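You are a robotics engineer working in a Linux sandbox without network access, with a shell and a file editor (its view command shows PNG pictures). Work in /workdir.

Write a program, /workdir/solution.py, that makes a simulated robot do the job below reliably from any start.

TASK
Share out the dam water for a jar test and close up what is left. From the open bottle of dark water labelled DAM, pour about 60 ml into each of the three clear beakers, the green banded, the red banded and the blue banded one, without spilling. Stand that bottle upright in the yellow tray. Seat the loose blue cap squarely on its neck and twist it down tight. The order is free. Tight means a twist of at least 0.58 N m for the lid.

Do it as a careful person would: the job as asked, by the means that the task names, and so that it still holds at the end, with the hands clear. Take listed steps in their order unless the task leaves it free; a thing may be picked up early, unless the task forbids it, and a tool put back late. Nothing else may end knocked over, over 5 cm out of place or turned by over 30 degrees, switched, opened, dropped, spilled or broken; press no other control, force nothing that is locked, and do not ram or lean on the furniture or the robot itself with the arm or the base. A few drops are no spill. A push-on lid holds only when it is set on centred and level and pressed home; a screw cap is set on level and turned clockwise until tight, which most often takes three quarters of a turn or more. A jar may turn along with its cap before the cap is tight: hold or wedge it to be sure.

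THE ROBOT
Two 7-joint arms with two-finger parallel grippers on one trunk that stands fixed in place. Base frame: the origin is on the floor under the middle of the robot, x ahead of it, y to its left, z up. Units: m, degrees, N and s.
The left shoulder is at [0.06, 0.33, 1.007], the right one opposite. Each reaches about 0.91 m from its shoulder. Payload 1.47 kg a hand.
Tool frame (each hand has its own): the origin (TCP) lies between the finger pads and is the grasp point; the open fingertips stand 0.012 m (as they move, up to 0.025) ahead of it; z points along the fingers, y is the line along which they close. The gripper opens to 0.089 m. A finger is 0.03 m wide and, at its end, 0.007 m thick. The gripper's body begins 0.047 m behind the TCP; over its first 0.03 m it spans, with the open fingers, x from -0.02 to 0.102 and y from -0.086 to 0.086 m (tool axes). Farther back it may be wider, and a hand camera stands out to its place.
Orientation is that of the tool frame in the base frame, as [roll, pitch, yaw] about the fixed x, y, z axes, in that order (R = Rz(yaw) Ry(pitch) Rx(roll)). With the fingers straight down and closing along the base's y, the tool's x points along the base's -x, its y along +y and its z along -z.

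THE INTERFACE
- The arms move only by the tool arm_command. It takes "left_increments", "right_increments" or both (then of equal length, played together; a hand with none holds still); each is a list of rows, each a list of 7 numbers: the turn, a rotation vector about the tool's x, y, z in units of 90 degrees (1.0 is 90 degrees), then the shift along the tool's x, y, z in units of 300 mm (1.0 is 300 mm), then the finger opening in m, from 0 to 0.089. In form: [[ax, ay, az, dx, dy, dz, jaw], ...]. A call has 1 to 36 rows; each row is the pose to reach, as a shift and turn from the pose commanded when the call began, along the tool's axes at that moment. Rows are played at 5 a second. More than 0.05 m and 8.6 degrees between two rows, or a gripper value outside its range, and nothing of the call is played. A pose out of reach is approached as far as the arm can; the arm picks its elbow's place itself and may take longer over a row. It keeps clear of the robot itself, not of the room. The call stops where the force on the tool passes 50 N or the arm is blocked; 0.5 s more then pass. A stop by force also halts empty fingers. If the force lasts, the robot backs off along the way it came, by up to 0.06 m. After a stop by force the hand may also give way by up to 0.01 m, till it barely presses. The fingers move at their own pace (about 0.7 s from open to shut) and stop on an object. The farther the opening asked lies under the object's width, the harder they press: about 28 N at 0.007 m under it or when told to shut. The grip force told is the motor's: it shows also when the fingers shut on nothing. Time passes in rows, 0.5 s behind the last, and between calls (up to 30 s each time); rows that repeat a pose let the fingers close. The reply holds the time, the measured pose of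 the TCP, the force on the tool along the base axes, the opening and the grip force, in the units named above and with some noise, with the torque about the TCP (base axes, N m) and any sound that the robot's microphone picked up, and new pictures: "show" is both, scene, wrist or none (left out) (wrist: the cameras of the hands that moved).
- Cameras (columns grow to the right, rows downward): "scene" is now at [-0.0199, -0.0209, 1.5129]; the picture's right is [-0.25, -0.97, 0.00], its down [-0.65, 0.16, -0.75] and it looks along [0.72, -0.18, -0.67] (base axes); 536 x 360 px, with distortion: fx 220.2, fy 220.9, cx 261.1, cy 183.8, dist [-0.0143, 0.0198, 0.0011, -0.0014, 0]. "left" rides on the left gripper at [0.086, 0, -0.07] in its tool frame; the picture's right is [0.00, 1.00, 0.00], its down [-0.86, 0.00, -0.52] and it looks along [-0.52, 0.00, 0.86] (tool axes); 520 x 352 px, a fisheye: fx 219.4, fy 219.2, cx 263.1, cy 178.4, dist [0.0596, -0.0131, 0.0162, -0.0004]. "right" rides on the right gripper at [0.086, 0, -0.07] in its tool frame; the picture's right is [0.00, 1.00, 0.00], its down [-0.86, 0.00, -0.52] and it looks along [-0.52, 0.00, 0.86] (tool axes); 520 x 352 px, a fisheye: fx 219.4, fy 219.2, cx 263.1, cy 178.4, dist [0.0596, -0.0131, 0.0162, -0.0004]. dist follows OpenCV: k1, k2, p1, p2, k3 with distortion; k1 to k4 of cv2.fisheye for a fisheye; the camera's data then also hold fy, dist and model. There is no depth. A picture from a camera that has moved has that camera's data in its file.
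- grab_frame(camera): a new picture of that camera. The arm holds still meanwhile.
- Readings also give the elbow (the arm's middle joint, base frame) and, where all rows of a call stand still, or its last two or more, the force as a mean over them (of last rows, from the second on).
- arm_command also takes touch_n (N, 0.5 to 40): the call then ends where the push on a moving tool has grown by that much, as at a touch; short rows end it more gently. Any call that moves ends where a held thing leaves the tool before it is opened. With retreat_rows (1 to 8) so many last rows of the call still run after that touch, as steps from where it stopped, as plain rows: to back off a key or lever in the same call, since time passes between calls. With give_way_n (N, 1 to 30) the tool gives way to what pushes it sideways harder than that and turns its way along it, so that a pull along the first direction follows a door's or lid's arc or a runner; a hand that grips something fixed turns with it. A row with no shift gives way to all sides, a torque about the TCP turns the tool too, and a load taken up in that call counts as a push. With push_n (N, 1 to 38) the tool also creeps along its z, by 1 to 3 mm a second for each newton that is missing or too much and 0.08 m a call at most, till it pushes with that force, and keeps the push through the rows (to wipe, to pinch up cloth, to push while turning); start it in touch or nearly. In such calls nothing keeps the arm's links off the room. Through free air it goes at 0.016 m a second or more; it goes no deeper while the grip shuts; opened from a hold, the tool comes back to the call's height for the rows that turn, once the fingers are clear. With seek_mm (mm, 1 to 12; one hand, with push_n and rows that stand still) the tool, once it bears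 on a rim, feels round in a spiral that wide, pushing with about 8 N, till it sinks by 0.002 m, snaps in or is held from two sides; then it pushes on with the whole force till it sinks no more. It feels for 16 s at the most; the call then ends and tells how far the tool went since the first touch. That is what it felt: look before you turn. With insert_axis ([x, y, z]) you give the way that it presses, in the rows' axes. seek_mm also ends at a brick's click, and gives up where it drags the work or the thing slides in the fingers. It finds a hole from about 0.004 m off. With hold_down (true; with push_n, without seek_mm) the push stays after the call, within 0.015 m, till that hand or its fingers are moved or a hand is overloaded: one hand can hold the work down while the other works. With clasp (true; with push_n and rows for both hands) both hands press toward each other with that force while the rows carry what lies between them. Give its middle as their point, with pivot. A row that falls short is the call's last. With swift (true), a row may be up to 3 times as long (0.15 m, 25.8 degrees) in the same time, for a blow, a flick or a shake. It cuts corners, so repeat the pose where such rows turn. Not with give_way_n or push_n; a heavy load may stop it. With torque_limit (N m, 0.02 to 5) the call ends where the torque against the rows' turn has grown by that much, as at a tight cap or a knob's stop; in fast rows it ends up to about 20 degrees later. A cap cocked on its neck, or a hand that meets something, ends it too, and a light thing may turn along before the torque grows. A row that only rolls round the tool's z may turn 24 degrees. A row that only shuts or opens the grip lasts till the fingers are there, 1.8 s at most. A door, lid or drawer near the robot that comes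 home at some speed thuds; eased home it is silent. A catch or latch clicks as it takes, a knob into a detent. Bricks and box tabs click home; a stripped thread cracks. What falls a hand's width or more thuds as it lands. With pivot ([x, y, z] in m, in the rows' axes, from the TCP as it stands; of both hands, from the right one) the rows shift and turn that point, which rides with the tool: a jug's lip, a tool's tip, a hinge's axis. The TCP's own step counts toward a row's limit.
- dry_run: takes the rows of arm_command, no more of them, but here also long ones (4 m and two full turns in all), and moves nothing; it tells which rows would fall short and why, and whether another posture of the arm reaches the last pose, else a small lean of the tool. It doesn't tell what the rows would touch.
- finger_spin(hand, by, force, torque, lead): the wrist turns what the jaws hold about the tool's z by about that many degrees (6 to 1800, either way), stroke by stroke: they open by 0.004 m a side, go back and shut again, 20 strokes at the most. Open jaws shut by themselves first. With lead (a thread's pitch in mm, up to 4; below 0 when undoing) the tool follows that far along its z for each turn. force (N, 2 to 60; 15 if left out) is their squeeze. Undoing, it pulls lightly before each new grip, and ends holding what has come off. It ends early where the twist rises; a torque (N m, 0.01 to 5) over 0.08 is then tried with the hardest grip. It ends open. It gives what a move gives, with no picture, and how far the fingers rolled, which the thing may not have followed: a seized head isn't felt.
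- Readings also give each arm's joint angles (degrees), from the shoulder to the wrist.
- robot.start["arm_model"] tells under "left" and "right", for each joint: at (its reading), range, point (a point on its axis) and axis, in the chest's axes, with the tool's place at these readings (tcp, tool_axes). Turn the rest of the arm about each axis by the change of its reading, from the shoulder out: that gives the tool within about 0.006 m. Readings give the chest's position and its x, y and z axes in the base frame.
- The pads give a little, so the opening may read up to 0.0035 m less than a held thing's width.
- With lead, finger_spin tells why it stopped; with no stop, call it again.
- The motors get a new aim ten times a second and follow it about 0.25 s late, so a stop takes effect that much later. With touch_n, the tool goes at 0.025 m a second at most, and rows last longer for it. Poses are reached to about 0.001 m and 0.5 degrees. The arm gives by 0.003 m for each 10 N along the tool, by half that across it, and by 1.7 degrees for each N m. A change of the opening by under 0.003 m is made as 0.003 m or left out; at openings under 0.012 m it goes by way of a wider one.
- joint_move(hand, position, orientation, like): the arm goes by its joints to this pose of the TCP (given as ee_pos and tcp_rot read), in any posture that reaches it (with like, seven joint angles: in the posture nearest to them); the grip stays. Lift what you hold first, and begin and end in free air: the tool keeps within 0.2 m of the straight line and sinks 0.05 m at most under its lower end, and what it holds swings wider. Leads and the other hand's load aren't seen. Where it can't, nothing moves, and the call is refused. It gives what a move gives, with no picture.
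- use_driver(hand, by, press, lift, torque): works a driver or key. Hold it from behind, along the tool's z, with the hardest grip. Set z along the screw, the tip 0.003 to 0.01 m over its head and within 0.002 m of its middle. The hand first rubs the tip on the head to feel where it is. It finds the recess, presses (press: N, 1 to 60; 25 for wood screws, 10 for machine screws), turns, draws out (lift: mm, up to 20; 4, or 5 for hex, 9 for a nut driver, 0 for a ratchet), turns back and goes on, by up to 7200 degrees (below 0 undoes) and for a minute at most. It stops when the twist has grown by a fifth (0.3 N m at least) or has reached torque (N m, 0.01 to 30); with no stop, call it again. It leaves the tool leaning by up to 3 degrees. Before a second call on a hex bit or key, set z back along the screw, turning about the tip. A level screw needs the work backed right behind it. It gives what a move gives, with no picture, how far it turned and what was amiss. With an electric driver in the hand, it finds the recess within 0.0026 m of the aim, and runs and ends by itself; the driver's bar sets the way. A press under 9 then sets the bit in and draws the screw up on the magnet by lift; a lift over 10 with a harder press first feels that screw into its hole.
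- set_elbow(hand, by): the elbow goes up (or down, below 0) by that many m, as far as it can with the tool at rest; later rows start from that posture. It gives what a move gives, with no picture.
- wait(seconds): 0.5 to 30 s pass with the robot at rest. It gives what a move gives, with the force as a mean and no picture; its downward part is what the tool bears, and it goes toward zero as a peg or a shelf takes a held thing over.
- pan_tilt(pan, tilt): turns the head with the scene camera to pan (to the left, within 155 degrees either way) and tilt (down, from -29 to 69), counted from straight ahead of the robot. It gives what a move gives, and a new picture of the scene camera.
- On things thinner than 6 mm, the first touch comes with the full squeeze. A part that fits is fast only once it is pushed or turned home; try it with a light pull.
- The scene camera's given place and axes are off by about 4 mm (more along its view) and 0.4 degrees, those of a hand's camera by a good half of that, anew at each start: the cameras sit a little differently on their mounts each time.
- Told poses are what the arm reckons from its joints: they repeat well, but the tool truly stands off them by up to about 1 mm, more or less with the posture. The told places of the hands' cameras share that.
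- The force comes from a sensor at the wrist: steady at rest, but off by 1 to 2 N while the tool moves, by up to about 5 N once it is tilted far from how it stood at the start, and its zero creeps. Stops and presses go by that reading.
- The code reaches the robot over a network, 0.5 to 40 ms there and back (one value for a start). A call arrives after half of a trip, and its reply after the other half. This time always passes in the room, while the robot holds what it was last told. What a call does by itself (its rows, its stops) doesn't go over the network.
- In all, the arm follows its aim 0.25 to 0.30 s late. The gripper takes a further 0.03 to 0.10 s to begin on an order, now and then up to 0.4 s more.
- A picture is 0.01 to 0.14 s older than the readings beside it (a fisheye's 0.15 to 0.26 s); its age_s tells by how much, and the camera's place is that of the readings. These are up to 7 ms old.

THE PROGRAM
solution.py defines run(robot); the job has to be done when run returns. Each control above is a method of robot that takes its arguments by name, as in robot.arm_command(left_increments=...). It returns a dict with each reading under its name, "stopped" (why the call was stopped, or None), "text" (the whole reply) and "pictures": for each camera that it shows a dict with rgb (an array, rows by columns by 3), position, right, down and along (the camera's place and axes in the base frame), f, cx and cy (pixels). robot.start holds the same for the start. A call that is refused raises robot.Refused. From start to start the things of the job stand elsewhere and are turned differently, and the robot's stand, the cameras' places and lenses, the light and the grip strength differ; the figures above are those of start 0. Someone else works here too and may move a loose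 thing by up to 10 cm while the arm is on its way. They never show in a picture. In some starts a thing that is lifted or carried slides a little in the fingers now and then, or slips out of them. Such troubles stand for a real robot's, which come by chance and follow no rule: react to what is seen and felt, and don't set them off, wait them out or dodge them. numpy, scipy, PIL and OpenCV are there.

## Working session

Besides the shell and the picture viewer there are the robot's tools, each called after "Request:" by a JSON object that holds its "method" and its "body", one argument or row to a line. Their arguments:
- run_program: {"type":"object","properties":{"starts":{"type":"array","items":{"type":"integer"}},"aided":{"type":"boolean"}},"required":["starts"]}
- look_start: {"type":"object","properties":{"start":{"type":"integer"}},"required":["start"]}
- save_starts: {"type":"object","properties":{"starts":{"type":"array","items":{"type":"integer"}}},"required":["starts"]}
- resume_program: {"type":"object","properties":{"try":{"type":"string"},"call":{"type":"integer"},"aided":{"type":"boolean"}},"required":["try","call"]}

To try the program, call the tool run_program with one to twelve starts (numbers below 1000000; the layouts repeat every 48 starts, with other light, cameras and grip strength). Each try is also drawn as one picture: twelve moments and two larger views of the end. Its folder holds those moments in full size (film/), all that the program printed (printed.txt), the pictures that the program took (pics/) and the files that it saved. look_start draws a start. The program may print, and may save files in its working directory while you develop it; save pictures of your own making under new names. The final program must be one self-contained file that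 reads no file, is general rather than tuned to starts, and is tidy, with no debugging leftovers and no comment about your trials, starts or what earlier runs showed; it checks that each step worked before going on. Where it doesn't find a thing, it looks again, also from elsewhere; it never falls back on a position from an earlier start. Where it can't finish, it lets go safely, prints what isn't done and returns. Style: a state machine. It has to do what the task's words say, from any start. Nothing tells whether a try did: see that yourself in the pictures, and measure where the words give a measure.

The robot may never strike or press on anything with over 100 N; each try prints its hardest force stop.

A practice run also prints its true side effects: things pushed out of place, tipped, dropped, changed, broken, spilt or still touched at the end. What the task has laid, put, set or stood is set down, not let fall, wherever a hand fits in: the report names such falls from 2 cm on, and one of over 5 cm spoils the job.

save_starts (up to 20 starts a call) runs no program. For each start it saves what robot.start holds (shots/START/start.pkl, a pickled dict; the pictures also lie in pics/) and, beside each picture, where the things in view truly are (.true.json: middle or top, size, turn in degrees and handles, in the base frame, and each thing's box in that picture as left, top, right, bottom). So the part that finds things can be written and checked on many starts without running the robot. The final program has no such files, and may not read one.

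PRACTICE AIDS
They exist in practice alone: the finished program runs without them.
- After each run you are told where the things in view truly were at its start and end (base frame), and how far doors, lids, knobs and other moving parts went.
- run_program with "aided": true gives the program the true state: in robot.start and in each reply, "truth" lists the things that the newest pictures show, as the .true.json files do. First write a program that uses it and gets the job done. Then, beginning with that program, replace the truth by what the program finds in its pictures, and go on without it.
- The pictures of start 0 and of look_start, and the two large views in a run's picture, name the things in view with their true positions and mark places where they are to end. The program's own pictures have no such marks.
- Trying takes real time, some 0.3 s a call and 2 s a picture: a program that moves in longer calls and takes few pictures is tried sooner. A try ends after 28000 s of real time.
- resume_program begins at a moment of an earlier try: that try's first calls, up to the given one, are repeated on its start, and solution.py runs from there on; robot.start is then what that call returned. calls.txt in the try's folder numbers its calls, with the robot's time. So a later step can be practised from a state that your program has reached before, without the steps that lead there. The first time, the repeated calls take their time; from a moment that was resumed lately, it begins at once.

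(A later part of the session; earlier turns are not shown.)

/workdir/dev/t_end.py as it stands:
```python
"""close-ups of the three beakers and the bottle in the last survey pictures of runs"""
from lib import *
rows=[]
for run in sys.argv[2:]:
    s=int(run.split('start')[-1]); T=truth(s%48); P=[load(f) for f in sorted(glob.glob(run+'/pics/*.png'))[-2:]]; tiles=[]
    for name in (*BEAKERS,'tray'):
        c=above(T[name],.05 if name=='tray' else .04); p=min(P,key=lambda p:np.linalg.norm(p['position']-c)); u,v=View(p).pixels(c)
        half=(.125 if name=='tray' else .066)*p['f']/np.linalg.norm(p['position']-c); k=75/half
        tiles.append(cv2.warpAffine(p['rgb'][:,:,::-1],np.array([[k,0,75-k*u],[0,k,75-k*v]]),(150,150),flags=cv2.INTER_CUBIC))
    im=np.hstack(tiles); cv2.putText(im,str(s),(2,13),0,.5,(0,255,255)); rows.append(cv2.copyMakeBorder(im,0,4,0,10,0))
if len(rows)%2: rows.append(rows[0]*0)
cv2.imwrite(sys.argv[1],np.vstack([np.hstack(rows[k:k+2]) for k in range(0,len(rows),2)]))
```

View /tmp/end.png

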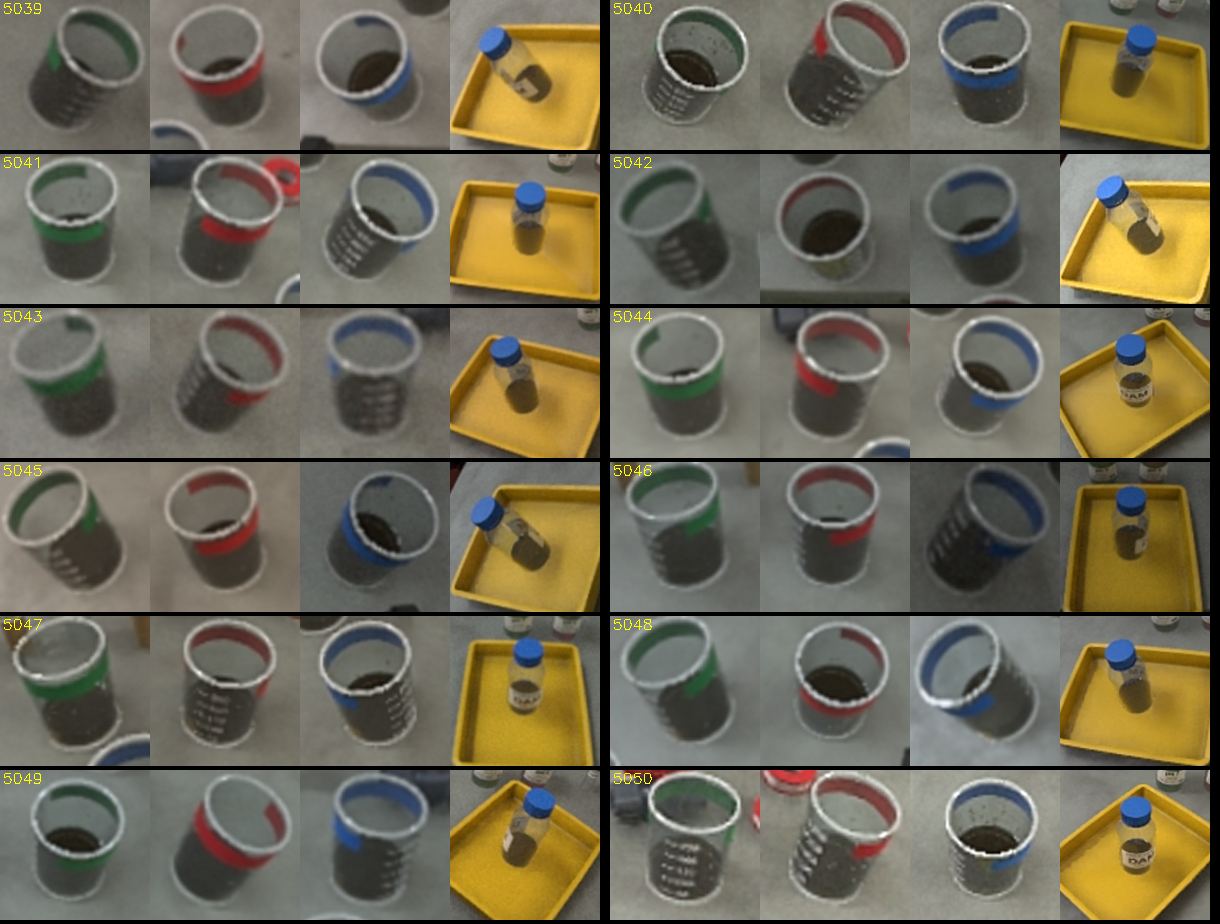

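Request:
{"method": "run_program", "body": {
  "starts": [5051,5052,5054,5055,5056,5057,5058,5059,5060,5061,5062,5063]
}}

```text
start 5051: the program ran to its end; ended at 392 s after 210 calls; force stops 0; side effects: none; picture: runs/069_start5051/film.png
truly, at the start (base frame, m): sample bottle middle [0.784, 0.282, 0.946], turned -147.0 degrees; green banded beaker middle [0.594, -0.029, 0.925], turned -155.0 degrees; red banded beaker middle [0.758, -0.348, 0.925], turned -77.0 degrees; blue banded beaker middle [0.731, -0.093, 0.925], turned -155.0 degrees; yellow fittings tray top [0.715, 0.497, 0.883], turned -172.0 degrees
truly, at the end (base frame, m): sample bottle middle [0.72, 0.507, 0.95], turned -97.0 degrees; green banded beaker middle [0.594, -0.029, 0.925], turned -155.0 degrees; red banded beaker middle [0.758, -0.348, 0.925], turned -77.0 degrees; blue banded beaker middle [0.731, -0.093, 0.925], turned -155.0 degrees; yellow fittings tray top [0.715, 0.497, 0.883], turned -172.0 degrees; lid middle [0.72, 0.507, 1.013], turned 169.0 degrees; fittings tray middle [0.715, 0.497, 0.9], turned -172.0 degrees
truly, parts that move: acidity meter read button slides from 0 (shut) to 3 (open) mm: -0 at the start, -0 to -0 on the way, -0 at the end; acidity meter power button slides from 0 (shut) to 3 (open) mm: -0 at the start, -0 to -0 on the way, -0 at the end; vials drawer slides from 0 (shut) to 368 (open) mm: 0 at the start, 0 to 0 on the way, 0 at the end; turbidity meter power button slides from 0 (shut) to 3 (open) mm: -0 at the start, -0 to -0 on the way, -0 at the end; electrode arm slides from 0 (shut) to 90 (open) mm: 0.1 at the start, 0.1 to 0.1 on the way, 0.1 at the end; ball valve handle turns from 0 (shut) to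 90 (open) degrees: -0 at the start, -0 to -0 on the way, -0 at the end; turbidity meter read button slides from 0 (shut) to 3 (open) mm: -0 at the start, -0 to -0 on the way, -0 at the end; turbidity meter zero button slides from 0 (shut) to 3 (open) mm: -0 at the start, -0 to -0 on the way, -0 at the end
survey
take_bottle
pour
  the blue beaker has 10 ml
  the blue beaker has 48 ml
  the blue beaker has 64 ml
pour
set_down
take_bottle
pour
  the red beaker has 38 ml
  the red beaker has 60 ml
pour
  the green beaker has 37 ml
  the green beaker has 59 ml
pour
set_down
take_cap
steady_bottle
seat_cap
tighten
  the cap bears a twist of 0.78 N m
leave_bottle
take_bottle
stand_in_tray
survey
Done.

start 5052: the program ran to its end; ended at 331 s after 188 calls; force stops 0; side effects: none; picture: runs/069_start5052/film.png
truly, at the start (base frame, m): sample bottle middle [0.72, 0.034, 0.946], turned -140.0 degrees; green banded beaker middle [0.698, -0.195, 0.925], turned -35.0 degrees; red banded beaker middle [0.581, -0.447, 0.925], turned -80.0 degrees; blue banded beaker middle [0.588, -0.16, 0.925], turned -16.0 degrees; yellow fittings tray top [0.648, 0.236, 0.883], turned -93.0 degrees
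truly, at the end (base frame, m): sample bottle middle [0.643, 0.238, 0.95], turned -98.0 degrees; green banded beaker middle [0.698, -0.195, 0.925], turned -35.0 degrees; red banded beaker middle [0.581, -0.447, 0.925], turned -80.0 degrees; blue banded beaker middle [0.588, -0.16, 0.925], turned -16.0 degrees; yellow fittings tray top [0.648, 0.236, 0.883], turned -93.0 degrees; lid middle [0.643, 0.238, 1.013], turned 61.0 degrees; fittings tray middle [0.648, 0.236, 0.9], turned -93.0 degrees
truly, parts that move: turbidity meter power button slides from 0 (shut) to 3 (open) mm: -0 at the start, -0 to -0 on the way, -0 at the end; ball valve handle turns from 0 (shut) to 90 (open) degrees: -0 at the start, -0 to -0 on the way, -0 at the end; elbows drawer slides from 0 (shut) to 368 (open) mm: 0 at the start, 0 to 0 on the way, 0 at the end; turbidity meter read button slides from 0 (shut) to 3 (open) mm: -0 at the start, -0 to -0 on the way, -0 at the end; turbidity meter zero button slides from 0 (shut) to 3 (open) mm: -0 at the start, -0 to -0 on the way, -0 at the end; vials drawer slides from 0 (shut) to 368 (open) mm: 0 at the start, 0 to 0 on the way, 0 at the end
survey
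take_bottle
pour
  the red beaker has 10 ml
  the red beaker has 45 ml
  the red beaker has 61 ml
pour
  the green beaker has 43 ml
  the green beaker has 61 ml
pour
  the blue beaker has 36 ml
  the blue beaker has 56 ml
  the blue beaker has 57 ml
pour
set_down
take_cap
steady_bottle
seat_cap
  the cap has slid by 8 mm
tighten
  the cap bears a twist of 0.69 N m
leave_bottle
take_bottle
stand_in_tray
survey
Done.

start 5054: the program ran to its end; ended at 323 s after 184 calls; force stops 0; side effects: none; picture: runs/069_start5054/film.png
truly, at the start (base frame, m): sample bottle middle [0.711, 0.181, 0.946], turned 108.0 degrees; green banded beaker middle [0.717, 0.088, 0.925], turned -88.0 degrees; red banded beaker middle [0.72, -0.045, 0.925], turned -171.0 degrees; blue banded beaker middle [0.611, -0.001, 0.925], turned -45.0 degrees; yellow fittings tray top [0.672, 0.42, 0.883], turned -109.0 degrees
truly, at the end (base frame, m): sample bottle middle [0.675, 0.419, 0.95], turned 129.0 degrees; green banded beaker middle [0.717, 0.088, 0.925], turned -88.0 degrees; red banded beaker middle [0.72, -0.045, 0.925], turned -171.0 degrees; blue banded beaker middle [0.611, -0.001, 0.925], turned -45.0 degrees; yellow fittings tray top [0.672, 0.42, 0.883], turned -109.0 degrees; lid middle [0.675, 0.419, 1.013], turned 84.0 degrees; fittings tray middle [0.672, 0.42, 0.9], turned -109.0 degrees
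truly, parts that move: acidity meter read button slides from 0 (shut) to 3 (open) mm: -0 at the start, -0 to -0 on the way, -0 at the end; acidity meter power button slides from 0 (shut) to 3 (open) mm: -0 at the start, -0 to -0 on the way, -0 at the end; vials drawer slides from 0 (shut) to 368 (open) mm: 0 at the start, 0 to 0 on the way, 0 at the end; turbidity meter power button slides from 0 (shut) to 3 (open) mm: -0 at the start, -0 to -0 on the way, -0 at the end; turbidity meter zero button slides from 0 (shut) to 3 (open) mm: -0 at the start, -0 to -0 on the way, -0 at the end; turbidity meter read button slides from 0 (shut) to 3 (open) mm: -0 at the start, -0 to -0 on the way, -0 at the end; turbidity meter lid turns from 0 (shut) to 100 (open) degrees: -0 at the start, -0 to -0 on the way, -0 at the end; ball valve handle turns from 0 (shut) to 90 (open) degrees: -0 at the start, -0 to -0 on the way, -0 at the end
survey
take_bottle
pour
  the red beaker has 13 ml
  the red beaker has 46 ml
  the red beaker has 57 ml
pour
  the blue beaker has 37 ml
  the blue beaker has 57 ml
pour
  the green beaker has 37 ml
  the green beaker has 60 ml
pour
set_down
take_cap
steady_bottle
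seat_cap
tighten
  the cap bears a twist of 0.65 N m
leave_bottle
take_bottle
stand_in_tray
survey
Done.

start 5055: the program ran to its end; ended at 344 s after 193 calls; force stops 0; side effects: none; picture: runs/069_start5055/film.png
truly, at the start (base frame, m): sample bottle middle [0.761, 0.007, 0.946], turned 173.0 degrees; green banded beaker middle [0.749, -0.125, 0.925], turned -48.0 degrees; red banded beaker middle [0.828, -0.276, 0.925], turned -134.0 degrees; blue banded beaker middle [0.664, -0.353, 0.925], turned 23.0 degrees; yellow fittings tray top [0.7, 0.219, 0.883], turned -109.0 degrees
truly, at the end (base frame, m): sample bottle middle [0.7, 0.22, 0.95], turned -154.0 degrees; green banded beaker middle [0.749, -0.125, 0.925], turned -48.0 degrees; red banded beaker middle [0.828, -0.276, 0.925], turned -134.0 degrees; blue banded beaker middle [0.664, -0.353, 0.925], turned 23.0 degrees; yellow fittings tray top [0.7, 0.219, 0.883], turned -109.0 degrees; lid middle [0.7, 0.22, 1.013], turned 104.0 degrees; fittings tray middle [0.7, 0.219, 0.9], turned -109.0 degrees
truly, parts that move: turbidity meter zero button slides from 0 (shut) to 3 (open) mm: -0 at the start, -0 to -0 on the way, -0 at the end; ball valve handle turns from 0 (shut) to 90 (open) degrees: -0 at the start, -0 to -0 on the way, -0 at the end; pump rollers turns from 0 (shut) to 360 (open) degrees: -0 at the start, -0 to -0 on the way, -0 at the end; dosing pump dose dial turns from 0 (shut) to 120 (open) degrees: -0 at the start, -0 to -0 on the way, -0 at the end; turbidity meter read button slides from 0 (shut) to 3 (open) mm: -0 at the start, -0 to -0 on the way, -0 at the end; elbows drawer slides from 0 (shut) to 368 (open) mm: 0 at the start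, 0 to 0 on the way, 0 at the end; turbidity meter power button slides from 0 (shut) to 3 (open) mm: -0 at the start, -0 to -0 on the way, -0 at the end
survey
take_bottle
pour
  the red beaker has 19 ml
  the red beaker has 41 ml
  the red beaker has 58 ml
pour
  the bottle has slid by 3 mm
pour
  the green beaker has 35 ml
  the green beaker has 58 ml
pour
  the blue beaker has 38 ml
  the blue beaker has 58 ml
pour
set_down
take_cap
steady_bottle
seat_cap
  the cap has slid by 8 mm
tighten
  the cap bears a twist of 0.78 N m
leave_bottle
take_bottle
stand_in_tray
  the bottle has slid by 2 mm
stand_in_tray
survey
Done.

start 5056: the program ran to its end; ended at 350 s after 193 calls; force stops 0; side effects: none; picture: runs/069_start5056/film.png
truly, at the start (base frame, m): sample bottle middle [0.644, 0.095, 0.946], turned -71.0 degrees; green banded beaker middle [0.767, 0.148, 0.925], turned -131.0 degrees; red banded beaker middle [0.595, -0.202, 0.925], turned 150.0 degrees; blue banded beaker middle [0.661, -0.08, 0.925], turned -89.0 degrees; yellow fittings tray top [0.644, 0.57, 0.883], turned 80.0 degrees; lid middle [0.63, 0.188, 0.888], turned 0.0 degrees
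truly, at the end (base frame, m): sample bottle middle [0.642, 0.572, 0.95], turned -33.0 degrees; green banded beaker middle [0.767, 0.148, 0.925], turned -131.0 degrees; red banded beaker middle [0.595, -0.202, 0.925], turned 150.0 degrees; blue banded beaker middle [0.661, -0.08, 0.925], turned -89.0 degrees; yellow fittings tray top [0.644, 0.57, 0.883], turned 80.0 degrees; lid middle [0.642, 0.572, 1.012], turned 106.0 degrees; fittings tray middle [0.644, 0.57, 0.9], turned 80.0 degrees
truly, parts that move: turbidity meter power button slides from 0 (shut) to 3 (open) mm: -0 at the start, -0 to -0 on the way, -0 at the end; turbidity meter zero button slides from 0 (shut) to 3 (open) mm: -0 at the start, -0 to -0 on the way, -0 at the end; ball valve handle turns from 0 (shut) to 90 (open) degrees: -0 at the start, -0 to -0 on the way, -0 at the end; acidity meter read button slides from 0 (shut) to 3 (open) mm: -0 at the start, -0 to -0 on the way, -0 at the end; electrode arm slides from 0 (shut) to 90 (open) mm: 0.1 at the start, 0.1 to 0.1 on the way, 0.1 at the end; vials drawer slides from 0 (shut) to 368 (open) mm: 0 at the start, 0 to 0 on the way, 0 at the end; left glassware cupboard door turns from 0 (shut) to 100 (open) degrees: 0 at the start, 0 to 0 on the way, 0 at the end; dishes drawer slides from 0 (shut) to 368 (open) mm: 0 at the start, 0 to 0 on the way, 0 at the end
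survey
take_bottle
pour
  the red beaker has 14 ml
  the red beaker has 46 ml
  the red beaker has 59 ml
pour
  the green beaker has 38 ml
  the green beaker has 61 ml
pour
  the blue beaker has 34 ml
  the blue beaker has 51 ml
  the blue beaker has 61 ml
pour
set_down
take_cap
steady_bottle
seat_cap
tighten
  the cap bears a twist of 0.78 N m
leave_bottle
take_bottle
stand_in_tray
survey
Done.

start 5057: the program ran to its end; ended at 360 s after 191 calls; force stops 0; side effects: none; picture: runs/069_start5057/film.png
truly, at the start (base frame, m): sample bottle middle [0.79, 0.139, 0.946], turned 45.0 degrees; green banded beaker middle [0.764, -0.007, 0.925], turned -85.0 degrees; red banded beaker middle [0.754, -0.247, 0.925], turned -157.0 degrees; blue banded beaker middle [0.719, -0.148, 0.925], turned -176.0 degrees; yellow fittings tray top [0.665, 0.556, 0.883], turned 7.0 degrees
truly, at the end (base frame, m): sample bottle middle [0.667, 0.57, 0.95], turned 128.0 degrees; green banded beaker middle [0.764, -0.007, 0.925], turned -85.0 degrees; red banded beaker middle [0.754, -0.247, 0.925], turned -157.0 degrees; blue banded beaker middle [0.719, -0.148, 0.925], turned -176.0 degrees; yellow fittings tray top [0.665, 0.556, 0.883], turned 6.0 degrees; lid middle [0.667, 0.57, 1.013], turned 146.0 degrees; fittings tray middle [0.665, 0.556, 0.9], turned 6.0 degrees
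truly, parts that move: turbidity meter power button slides from 0 (shut) to 3 (open) mm: -0 at the start, -0 to -0 on the way, -0 at the end; turbidity meter zero button slides from 0 (shut) to 3 (open) mm: -0 at the start, -0 to -0 on the way, -0 at the end; turbidity meter read button slides from 0 (shut) to 3 (open) mm: -0 at the start, -0 to -0 on the way, -0 at the end; ball valve handle turns from 0 (shut) to 90 (open) degrees: -0 at the start, -0 to -0 on the way, -0 at the end; elbows drawer slides from 0 (shut) to 368 (open) mm: 0 at the start, 0 to 0 on the way, 0 at the end; pump rollers turns from 0 (shut) to 360 (open) degrees: -0 at the start, -0 to -0 on the way, -0 at the end; dosing pump dose dial turns from 0 (shut) to 120 (open) degrees: -0 at the start, -0 to -0 on the way, -0 at the end; left glassware cupboard door turns from 0 (shut) to 100 (open) degrees: 0 at the start, 0 to 0 on the way, 0 at the end
survey
take_bottle
pour
  the red beaker has 16 ml
  the red beaker has 48 ml
  the red beaker has 59 ml
pour
  the green beaker has 43 ml
  the green beaker has 55 ml
  the green beaker has 61 ml
pour
  the blue beaker has 39 ml
  the blue beaker has 59 ml
pour
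set_down
take_cap
steady_bottle
seat_cap
tighten
  the cap bears a twist of 0.71 N m
leave_bottle
take_bottle
stand_in_tray
survey
Done.

start 5058: the program ran to its end; ended at 418 s after 231 calls; force stops 0; side effects: none; picture: runs/069_start5058/film.png
truly, at the start (base frame, m): sample bottle middle [0.725, 0.144, 0.946], turned 99.0 degrees; green banded beaker middle [0.767, -0.158, 0.925], turned 108.0 degrees; red banded beaker middle [0.706, -0.272, 0.925], turned -61.0 degrees; blue banded beaker middle [0.704, -0.059, 0.925], turned -7.0 degrees; yellow fittings tray top [0.723, 0.426, 0.883], turned -32.0 degrees
truly, at the end (base frame, m): sample bottle middle [0.73, 0.427, 0.95], turned 124.0 degrees; green banded beaker middle [0.767, -0.158, 0.925], turned 108.0 degrees; red banded beaker middle [0.706, -0.272, 0.925], turned -61.0 degrees; blue banded beaker middle [0.704, -0.059, 0.925], turned -7.0 degrees; yellow fittings tray top [0.723, 0.426, 0.883], turned -32.0 degrees; lid middle [0.73, 0.427, 1.013], turned 25.0 degrees; fittings tray middle [0.723, 0.426, 0.9], turned -32.0 degrees
truly, parts that move: turbidity meter power button slides from 0 (shut) to 3 (open) mm: -0 at the start, -0 to -0 on the way, -0 at the end; turbidity meter zero button slides from 0 (shut) to 3 (open) mm: -0 at the start, -0 to -0 on the way, -0 at the end; turbidity meter read button slides from 0 (shut) to 3 (open) mm: -0 at the start, -0 to -0 on the way, -0 at the end; ball valve handle turns from 0 (shut) to 90 (open) degrees: -0 at the start, -0 to -0 on the way, -0 at the end; elbows drawer slides from 0 (shut) to 368 (open) mm: 0 at the start, 0 to 0 on the way, 0 at the end; vials drawer slides from 0 (shut) to 368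 (open) mm: 0 at the start, 0 to 0 on the way, 0 at the end; acidity meter power button slides from 0 (shut) to 3 (open) mm: -0 at the start, -0 to -0 on the way, -0 at the end; acidity meter read button slides from 0 (shut) to 3 (open) mm: -0 at the start, -0 to -0 on the way, -0 at the end
survey
take_bottle
pour
  the green beaker has 9 ml
  the green beaker has 50 ml
  the green beaker has 60 ml
pour
  the bottle has slid by 9 mm
pour
  the bottle has slid by 9 mm
pour
  the bottle has slid too far and has to be gripped anew
recover
survey
take_bottle
pour
  the blue beaker has 38 ml
  the blue beaker has 59 ml
pour
  the red beaker has 37 ml
  the red beaker has 53 ml
  the red beaker has 60 ml
pour
set_down
take_cap
steady_bottle
seat_cap
tighten
  the cap bears a twist of 0.66 N m
leave_bottle
take_bottle
stand_in_tray
survey
Done.

start 5059: the program ran to its end; ended at 340 s after 188 calls; force stops 0; side effects: none; picture: runs/069_start5059/film.png
truly, at the start (base frame, m): sample bottle middle [0.742, -0.051, 0.946], turned 116.0 degrees; green banded beaker middle [0.617, -0.159, 0.925], turned 86.0 degrees; red banded beaker middle [0.729, -0.476, 0.925], turned -4.0 degrees; blue banded beaker middle [0.597, -0.275, 0.925], turned -142.0 degrees; yellow fittings tray top [0.664, 0.133, 0.883], turned 9.0 degrees
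truly, at the end (base frame, m): sample bottle middle [0.671, 0.121, 0.95], turned 169.0 degrees; green banded beaker middle [0.617, -0.159, 0.925], turned 86.0 degrees; red banded beaker middle [0.729, -0.476, 0.925], turned -4.0 degrees; blue banded beaker middle [0.597, -0.275, 0.925], turned -142.0 degrees; yellow fittings tray top [0.664, 0.133, 0.883], turned 9.0 degrees; lid middle [0.671, 0.121, 1.013], turned 139.0 degrees; fittings tray middle [0.664, 0.133, 0.9], turned 9.0 degrees
truly, parts that move: turbidity meter power button slides from 0 (shut) to 3 (open) mm: -0 at the start, -0 to -0 on the way, -0 at the end; turbidity meter zero button slides from 0 (shut) to 3 (open) mm: -0 at the start, -0 to -0 on the way, -0 at the end; turbidity meter read button slides from 0 (shut) to 3 (open) mm: -0 at the start, -0 to -0 on the way, -0 at the end; ball valve handle turns from 0 (shut) to 90 (open) degrees: -0 at the start, -0 to -0 on the way, -0 at the end; elbows drawer slides from 0 (shut) to 368 (open) mm: 0 at the start, 0 to 0 on the way, 0 at the end; vials drawer slides from 0 (shut) to 368 (open) mm: 0 at the start, 0 to 0 on the way, 0 at the end
survey
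take_bottle
pour
  the blue beaker has 12 ml
  the blue beaker has 42 ml
  the blue beaker has 59 ml
pour
  the red beaker has 39 ml
  the red beaker has 60 ml
pour
  the green beaker has 36 ml
  the green beaker has 58 ml
pour
set_down
take_cap
steady_bottle
seat_cap
tighten
  the cap bears a twist of 0.65 N m
leave_bottle
take_bottle
stand_in_tray
survey
Done.

start 5060: the program ran to its end; ended at 343 s after 190 calls; force stops 0; side effects: none; picture: runs/069_start5060/film.png
truly, at the start (base frame, m): sample bottle middle [0.728, -0.18, 0.946], turned -74.0 degrees; green banded beaker middle [0.82, -0.211, 0.925], turned 0.0 degrees; red banded beaker middle [0.678, -0.439, 0.925], turned 160.0 degrees; blue banded beaker middle [0.744, -0.323, 0.925], turned 152.0 degrees; yellow fittings tray top [0.763, 0.113, 0.883], turned 6.0 degrees; lid middle [0.68, -0.051, 0.888], turned 0.0 degrees; fittings tray middle [0.763, 0.113, 0.9], turned 6.0 degrees
truly, at the end (base frame, m): sample bottle middle [0.778, 0.121, 0.95], turned -79.0 degrees; green banded beaker middle [0.82, -0.211, 0.925], turned 0.0 degrees; red banded beaker middle [0.678, -0.439, 0.925], turned 160.0 degrees; blue banded beaker middle [0.744, -0.323, 0.925], turned 152.0 degrees; yellow fittings tray top [0.763, 0.113, 0.883], turned 6.0 degrees; lid middle [0.778, 0.121, 1.013], turned -13.0 degrees; fittings tray middle [0.763, 0.113, 0.9], turned 6.0 degrees
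truly, parts that move: ball valve handle turns from 0 (shut) to 90 (open) degrees: -0 at the start, -0 to -0 on the way, -0 at the end; turbidity meter read button slides from 0 (shut) to 3 (open) mm: -0 at the start, -0 to -0 on the way, -0 at the end; elbows drawer slides from 0 (shut) to 368 (open) mm: 0 at the start, 0 to 0 on the way, 0 at the end; turbidity meter zero button slides from 0 (shut) to 3 (open) mm: -0 at the start, -0 to -0 on the way, -0 at the end; turbidity meter power button slides from 0 (shut) to 3 (open) mm: -0 at the start, -0 to -0 on the way, -0 at the end; acidity meter read button slides from 0 (shut) to 3 (open) mm: -0 at the start, -0 to -0 on the way, -0 at the end
survey
take_bottle
pour
  the red beaker has 10 ml
  the red beaker has 49 ml
  the red beaker has 61 ml
pour
  the green beaker has 41 ml
  the green beaker has 64 ml
pour
  the blue beaker has 35 ml
  the blue beaker has 50 ml
  the blue beaker has 60 ml
pour
set_down
take_cap
steady_bottle
seat_cap
tighten
  the cap bears a twist of 0.66 N m
leave_bottle
take_bottle
stand_in_tray
survey
Done.

start 5061: the program ran to its end; ended at 383 s after 216 calls; force stops 0; side effects: none; picture: runs/069_start5061/film.png
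truly, at the start (base frame, m): sample bottle middle [0.7, 0.043, 0.946], turned -58.0 degrees; green banded beaker middle [0.796, 0.002, 0.925], turned -6.0 degrees; red banded beaker middle [0.753, -0.192, 0.925], turned -172.0 degrees; blue banded beaker middle [0.702, -0.094, 0.925], turned 102.0 degrees; yellow fittings tray top [0.743, 0.502, 0.883], turned -150.0 degrees
truly, at the end (base frame, m): sample bottle middle [0.747, 0.51, 0.95], turned 14.0 degrees; green banded beaker middle [0.796, 0.002, 0.925], turned -6.0 degrees; red banded beaker middle [0.753, -0.192, 0.925], turned -173.0 degrees; blue banded beaker middle [0.702, -0.094, 0.925], turned 102.0 degrees; yellow fittings tray top [0.743, 0.502, 0.883], turned -150.0 degrees; lid middle [0.747, 0.51, 1.013], turned -2.0 degrees
truly, parts that move: turbidity meter power button slides from 0 (shut) to 3 (open) mm: -0 at the start, -0 to -0 on the way, -0 at the end; turbidity meter zero button slides from 0 (shut) to 3 (open) mm: -0 at the start, -0 to -0 on the way, -0 at the end; ball valve handle turns from 0 (shut) to 90 (open) degrees: -0 at the start, -0 to -0 on the way, -0 at the end; turbidity meter read button slides from 0 (shut) to 3 (open) mm: -0 at the start, -0 to -0 on the way, -0 at the end; electrode arm slides from 0 (shut) to 90 (open) mm: 0.1 at the start, 0.1 to 0.1 on the way, 0.1 at the end; acidity meter read button slides from 0 (shut) to 3 (open) mm: -0 at the start, -0 to -0 on the way, -0 at the end; vials drawer slides from 0 (shut) to 368 (open) mm: 0 at the start, 0 to 0 on the way, 0 at the end; left glassware cupboard door turns from 0 (shut) to 100 (open) degrees: 0 at the start, 0 to 0 on the way, 0 at the end
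survey
take_bottle
pour
  the red beaker has 12 ml
  the red beaker has 45 ml
  the red beaker has 60 ml
pour
  the bottle has slid by 2 mm
pour
  the blue beaker has 37 ml
  the blue beaker has 57 ml
pour
  the bottle has slid by 6 mm
pour
  the bottle has slid by 3 mm
pour
  the green beaker has 46 ml
  the green beaker has 60 ml
pour
set_down
  the bottle has slid by 6 mm
set_down
take_cap
steady_bottle
seat_cap
  the cap has slid by 5 mm
tighten
  the cap bears a twist of 0.67 N m
leave_bottle
take_bottle
  the bottle has slid by 41 mm
stand_in_tray
  the bottle has slid by 7 mm
stand_in_tray
survey
Done.

start 5062: the program ran to its end; ended at 338 s after 191 calls; force stops 0; side effects: none; picture: runs/069_start5062/film.png
truly, at the start (base frame, m): sample bottle middle [0.71, 0.117, 0.946], turned 8.0 degrees; green banded beaker middle [0.735, -0.031, 0.925], turned -79.0 degrees; red banded beaker middle [0.688, -0.288, 0.925], turned 104.0 degrees; blue banded beaker middle [0.578, -0.03, 0.925], turned -89.0 degrees; yellow fittings tray top [0.721, 0.317, 0.883], turned -92.0 degrees
truly, at the end (base frame, m): sample bottle middle [0.733, 0.331, 0.95], turned 45.0 degrees; green banded beaker middle [0.735, -0.031, 0.925], turned -79.0 degrees; red banded beaker middle [0.688, -0.288, 0.925], turned 104.0 degrees; blue banded beaker middle [0.578, -0.03, 0.925], turned -89.0 degrees; yellow fittings tray top [0.721, 0.317, 0.883], turned -92.0 degrees; lid middle [0.733, 0.331, 1.013], turned -122.0 degrees; fittings tray middle [0.721, 0.317, 0.9], turned -92.0 degrees
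truly, parts that move: turbidity meter power button slides from 0 (shut) to 3 (open) mm: -0 at the start, -0 to -0 on the way, -0 at the end; turbidity meter zero button slides from 0 (shut) to 3 (open) mm: -0 at the start, -0 to -0 on the way, -0 at the end; ball valve handle turns from 0 (shut) to 90 (open) degrees: -0 at the start, -0 to -0 on the way, -0 at the end; elbows drawer slides from 0 (shut) to 368 (open) mm: 0 at the start, 0 to 0 on the way, 0 at the end; turbidity meter read button slides from 0 (shut) to 3 (open) mm: -0 at the start, -0 to -0 on the way, -0 at the end; left glassware cupboard door turns from 0 (shut) to 100 (open) degrees: 0 at the start, 0 to 0 on the way, 0 at the end; acidity meter read button slides from 0 (shut) to 3 (open) mm: -0 at the start, -0 to -0 on the way, -0 at the end; acidity meter power button slides from 0 (shut) to 3 (open) mm: -0 at the start, -0 to -0 on the way, -0 at the end
survey
take_bottle
pour
  the red beaker has 13 ml
  the red beaker has 44 ml
  the red beaker has 57 ml
pour
  the green beaker has 50 ml
  the green beaker has 63 ml
pour
  the blue beaker has 34 ml
  the blue beaker has 54 ml
  the blue beaker has 59 ml
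pour
set_down
take_cap
steady_bottle
seat_cap
tighten
  the cap bears a twist of 0.71 N m
leave_bottle
take_bottle
stand_in_tray
survey
Done.

start 5063: the program ran to its end; ended at 343 s after 187 calls; force stops 0; side effects: none; picture: runs/069_start5063/film.png
truly, at the start (base frame, m): sample bottle middle [0.748, 0.118, 0.946], turned -142.0 degrees; green banded beaker middle [0.609, -0.251, 0.925], turned -101.0 degrees; red banded beaker middle [0.776, -0.292, 0.925], turned 170.0 degrees; blue banded beaker middle [0.62, -0.062, 0.925], turned -157.0 degrees; yellow fittings tray top [0.688, 0.396, 0.883], turned 20.0 degrees
truly, at the end (base frame, m): sample bottle middle [0.686, 0.398, 0.95], turned -73.0 degrees; green banded beaker middle [0.609, -0.251, 0.925], turned -102.0 degrees; red banded beaker middle [0.776, -0.292, 0.925], turned 170.0 degrees; blue banded beaker middle [0.62, -0.062, 0.925], turned -157.0 degrees; yellow fittings tray top [0.688, 0.396, 0.883], turned 20.0 degrees; lid middle [0.686, 0.398, 1.013], turned 58.0 degrees; fittings tray middle [0.688, 0.396, 0.9], turned 20.0 degrees
truly, parts that move: acidity meter read button slides from 0 (shut) to 3 (open) mm: -0 at the start, -0 to -0 on the way, -0 at the end; turbidity meter power button slides from 0 (shut) to 3 (open) mm: -0 at the start, -0 to -0 on the way, -0 at the end; turbidity meter zero button slides from 0 (shut) to 3 (open) mm: -0 at the start, -0 to -0 on the way, -0 at the end; ball valve handle turns from 0 (shut) to 90 (open) degrees: -0 at the start, -0 to -0 on the way, -0 at the end; pump rollers turns from 0 (shut) to 360 (open) degrees: -0 at the start, -0 to -0 on the way, -0 at the end; dosing pump dose dial turns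 from 0 (shut) to 120 (open) degrees: -0 at the start, -0 to -0 on the way, -0 at the end; elbows drawer slides from 0 (shut) to 368 (open) mm: 0 at the start, 0 to 0 on the way, 0 at the end; vials drawer slides from 0 (shut) to 368 (open) mm: 0 at the start, 0 to 0 on the way, 0 at the end
survey
take_bottle
pour
  the green beaker has 11 ml
  the green beaker has 47 ml
  the green beaker has 64 ml
pour
  the red beaker has 35 ml
  the red beaker has 57 ml
pour
  the blue beaker has 36 ml
  the blue beaker has 60 ml
pour
set_down
take_cap
steady_bottle
seat_cap
tighten
  the cap bears a twist of 0.66 N m
leave_bottle
take_bottle
stand_in_tray
survey
Done.
```

```bash
cd /workdir/dev; python3 t_end.py /tmp/end.png ../runs/069_start*
```

```text
(no output)
```

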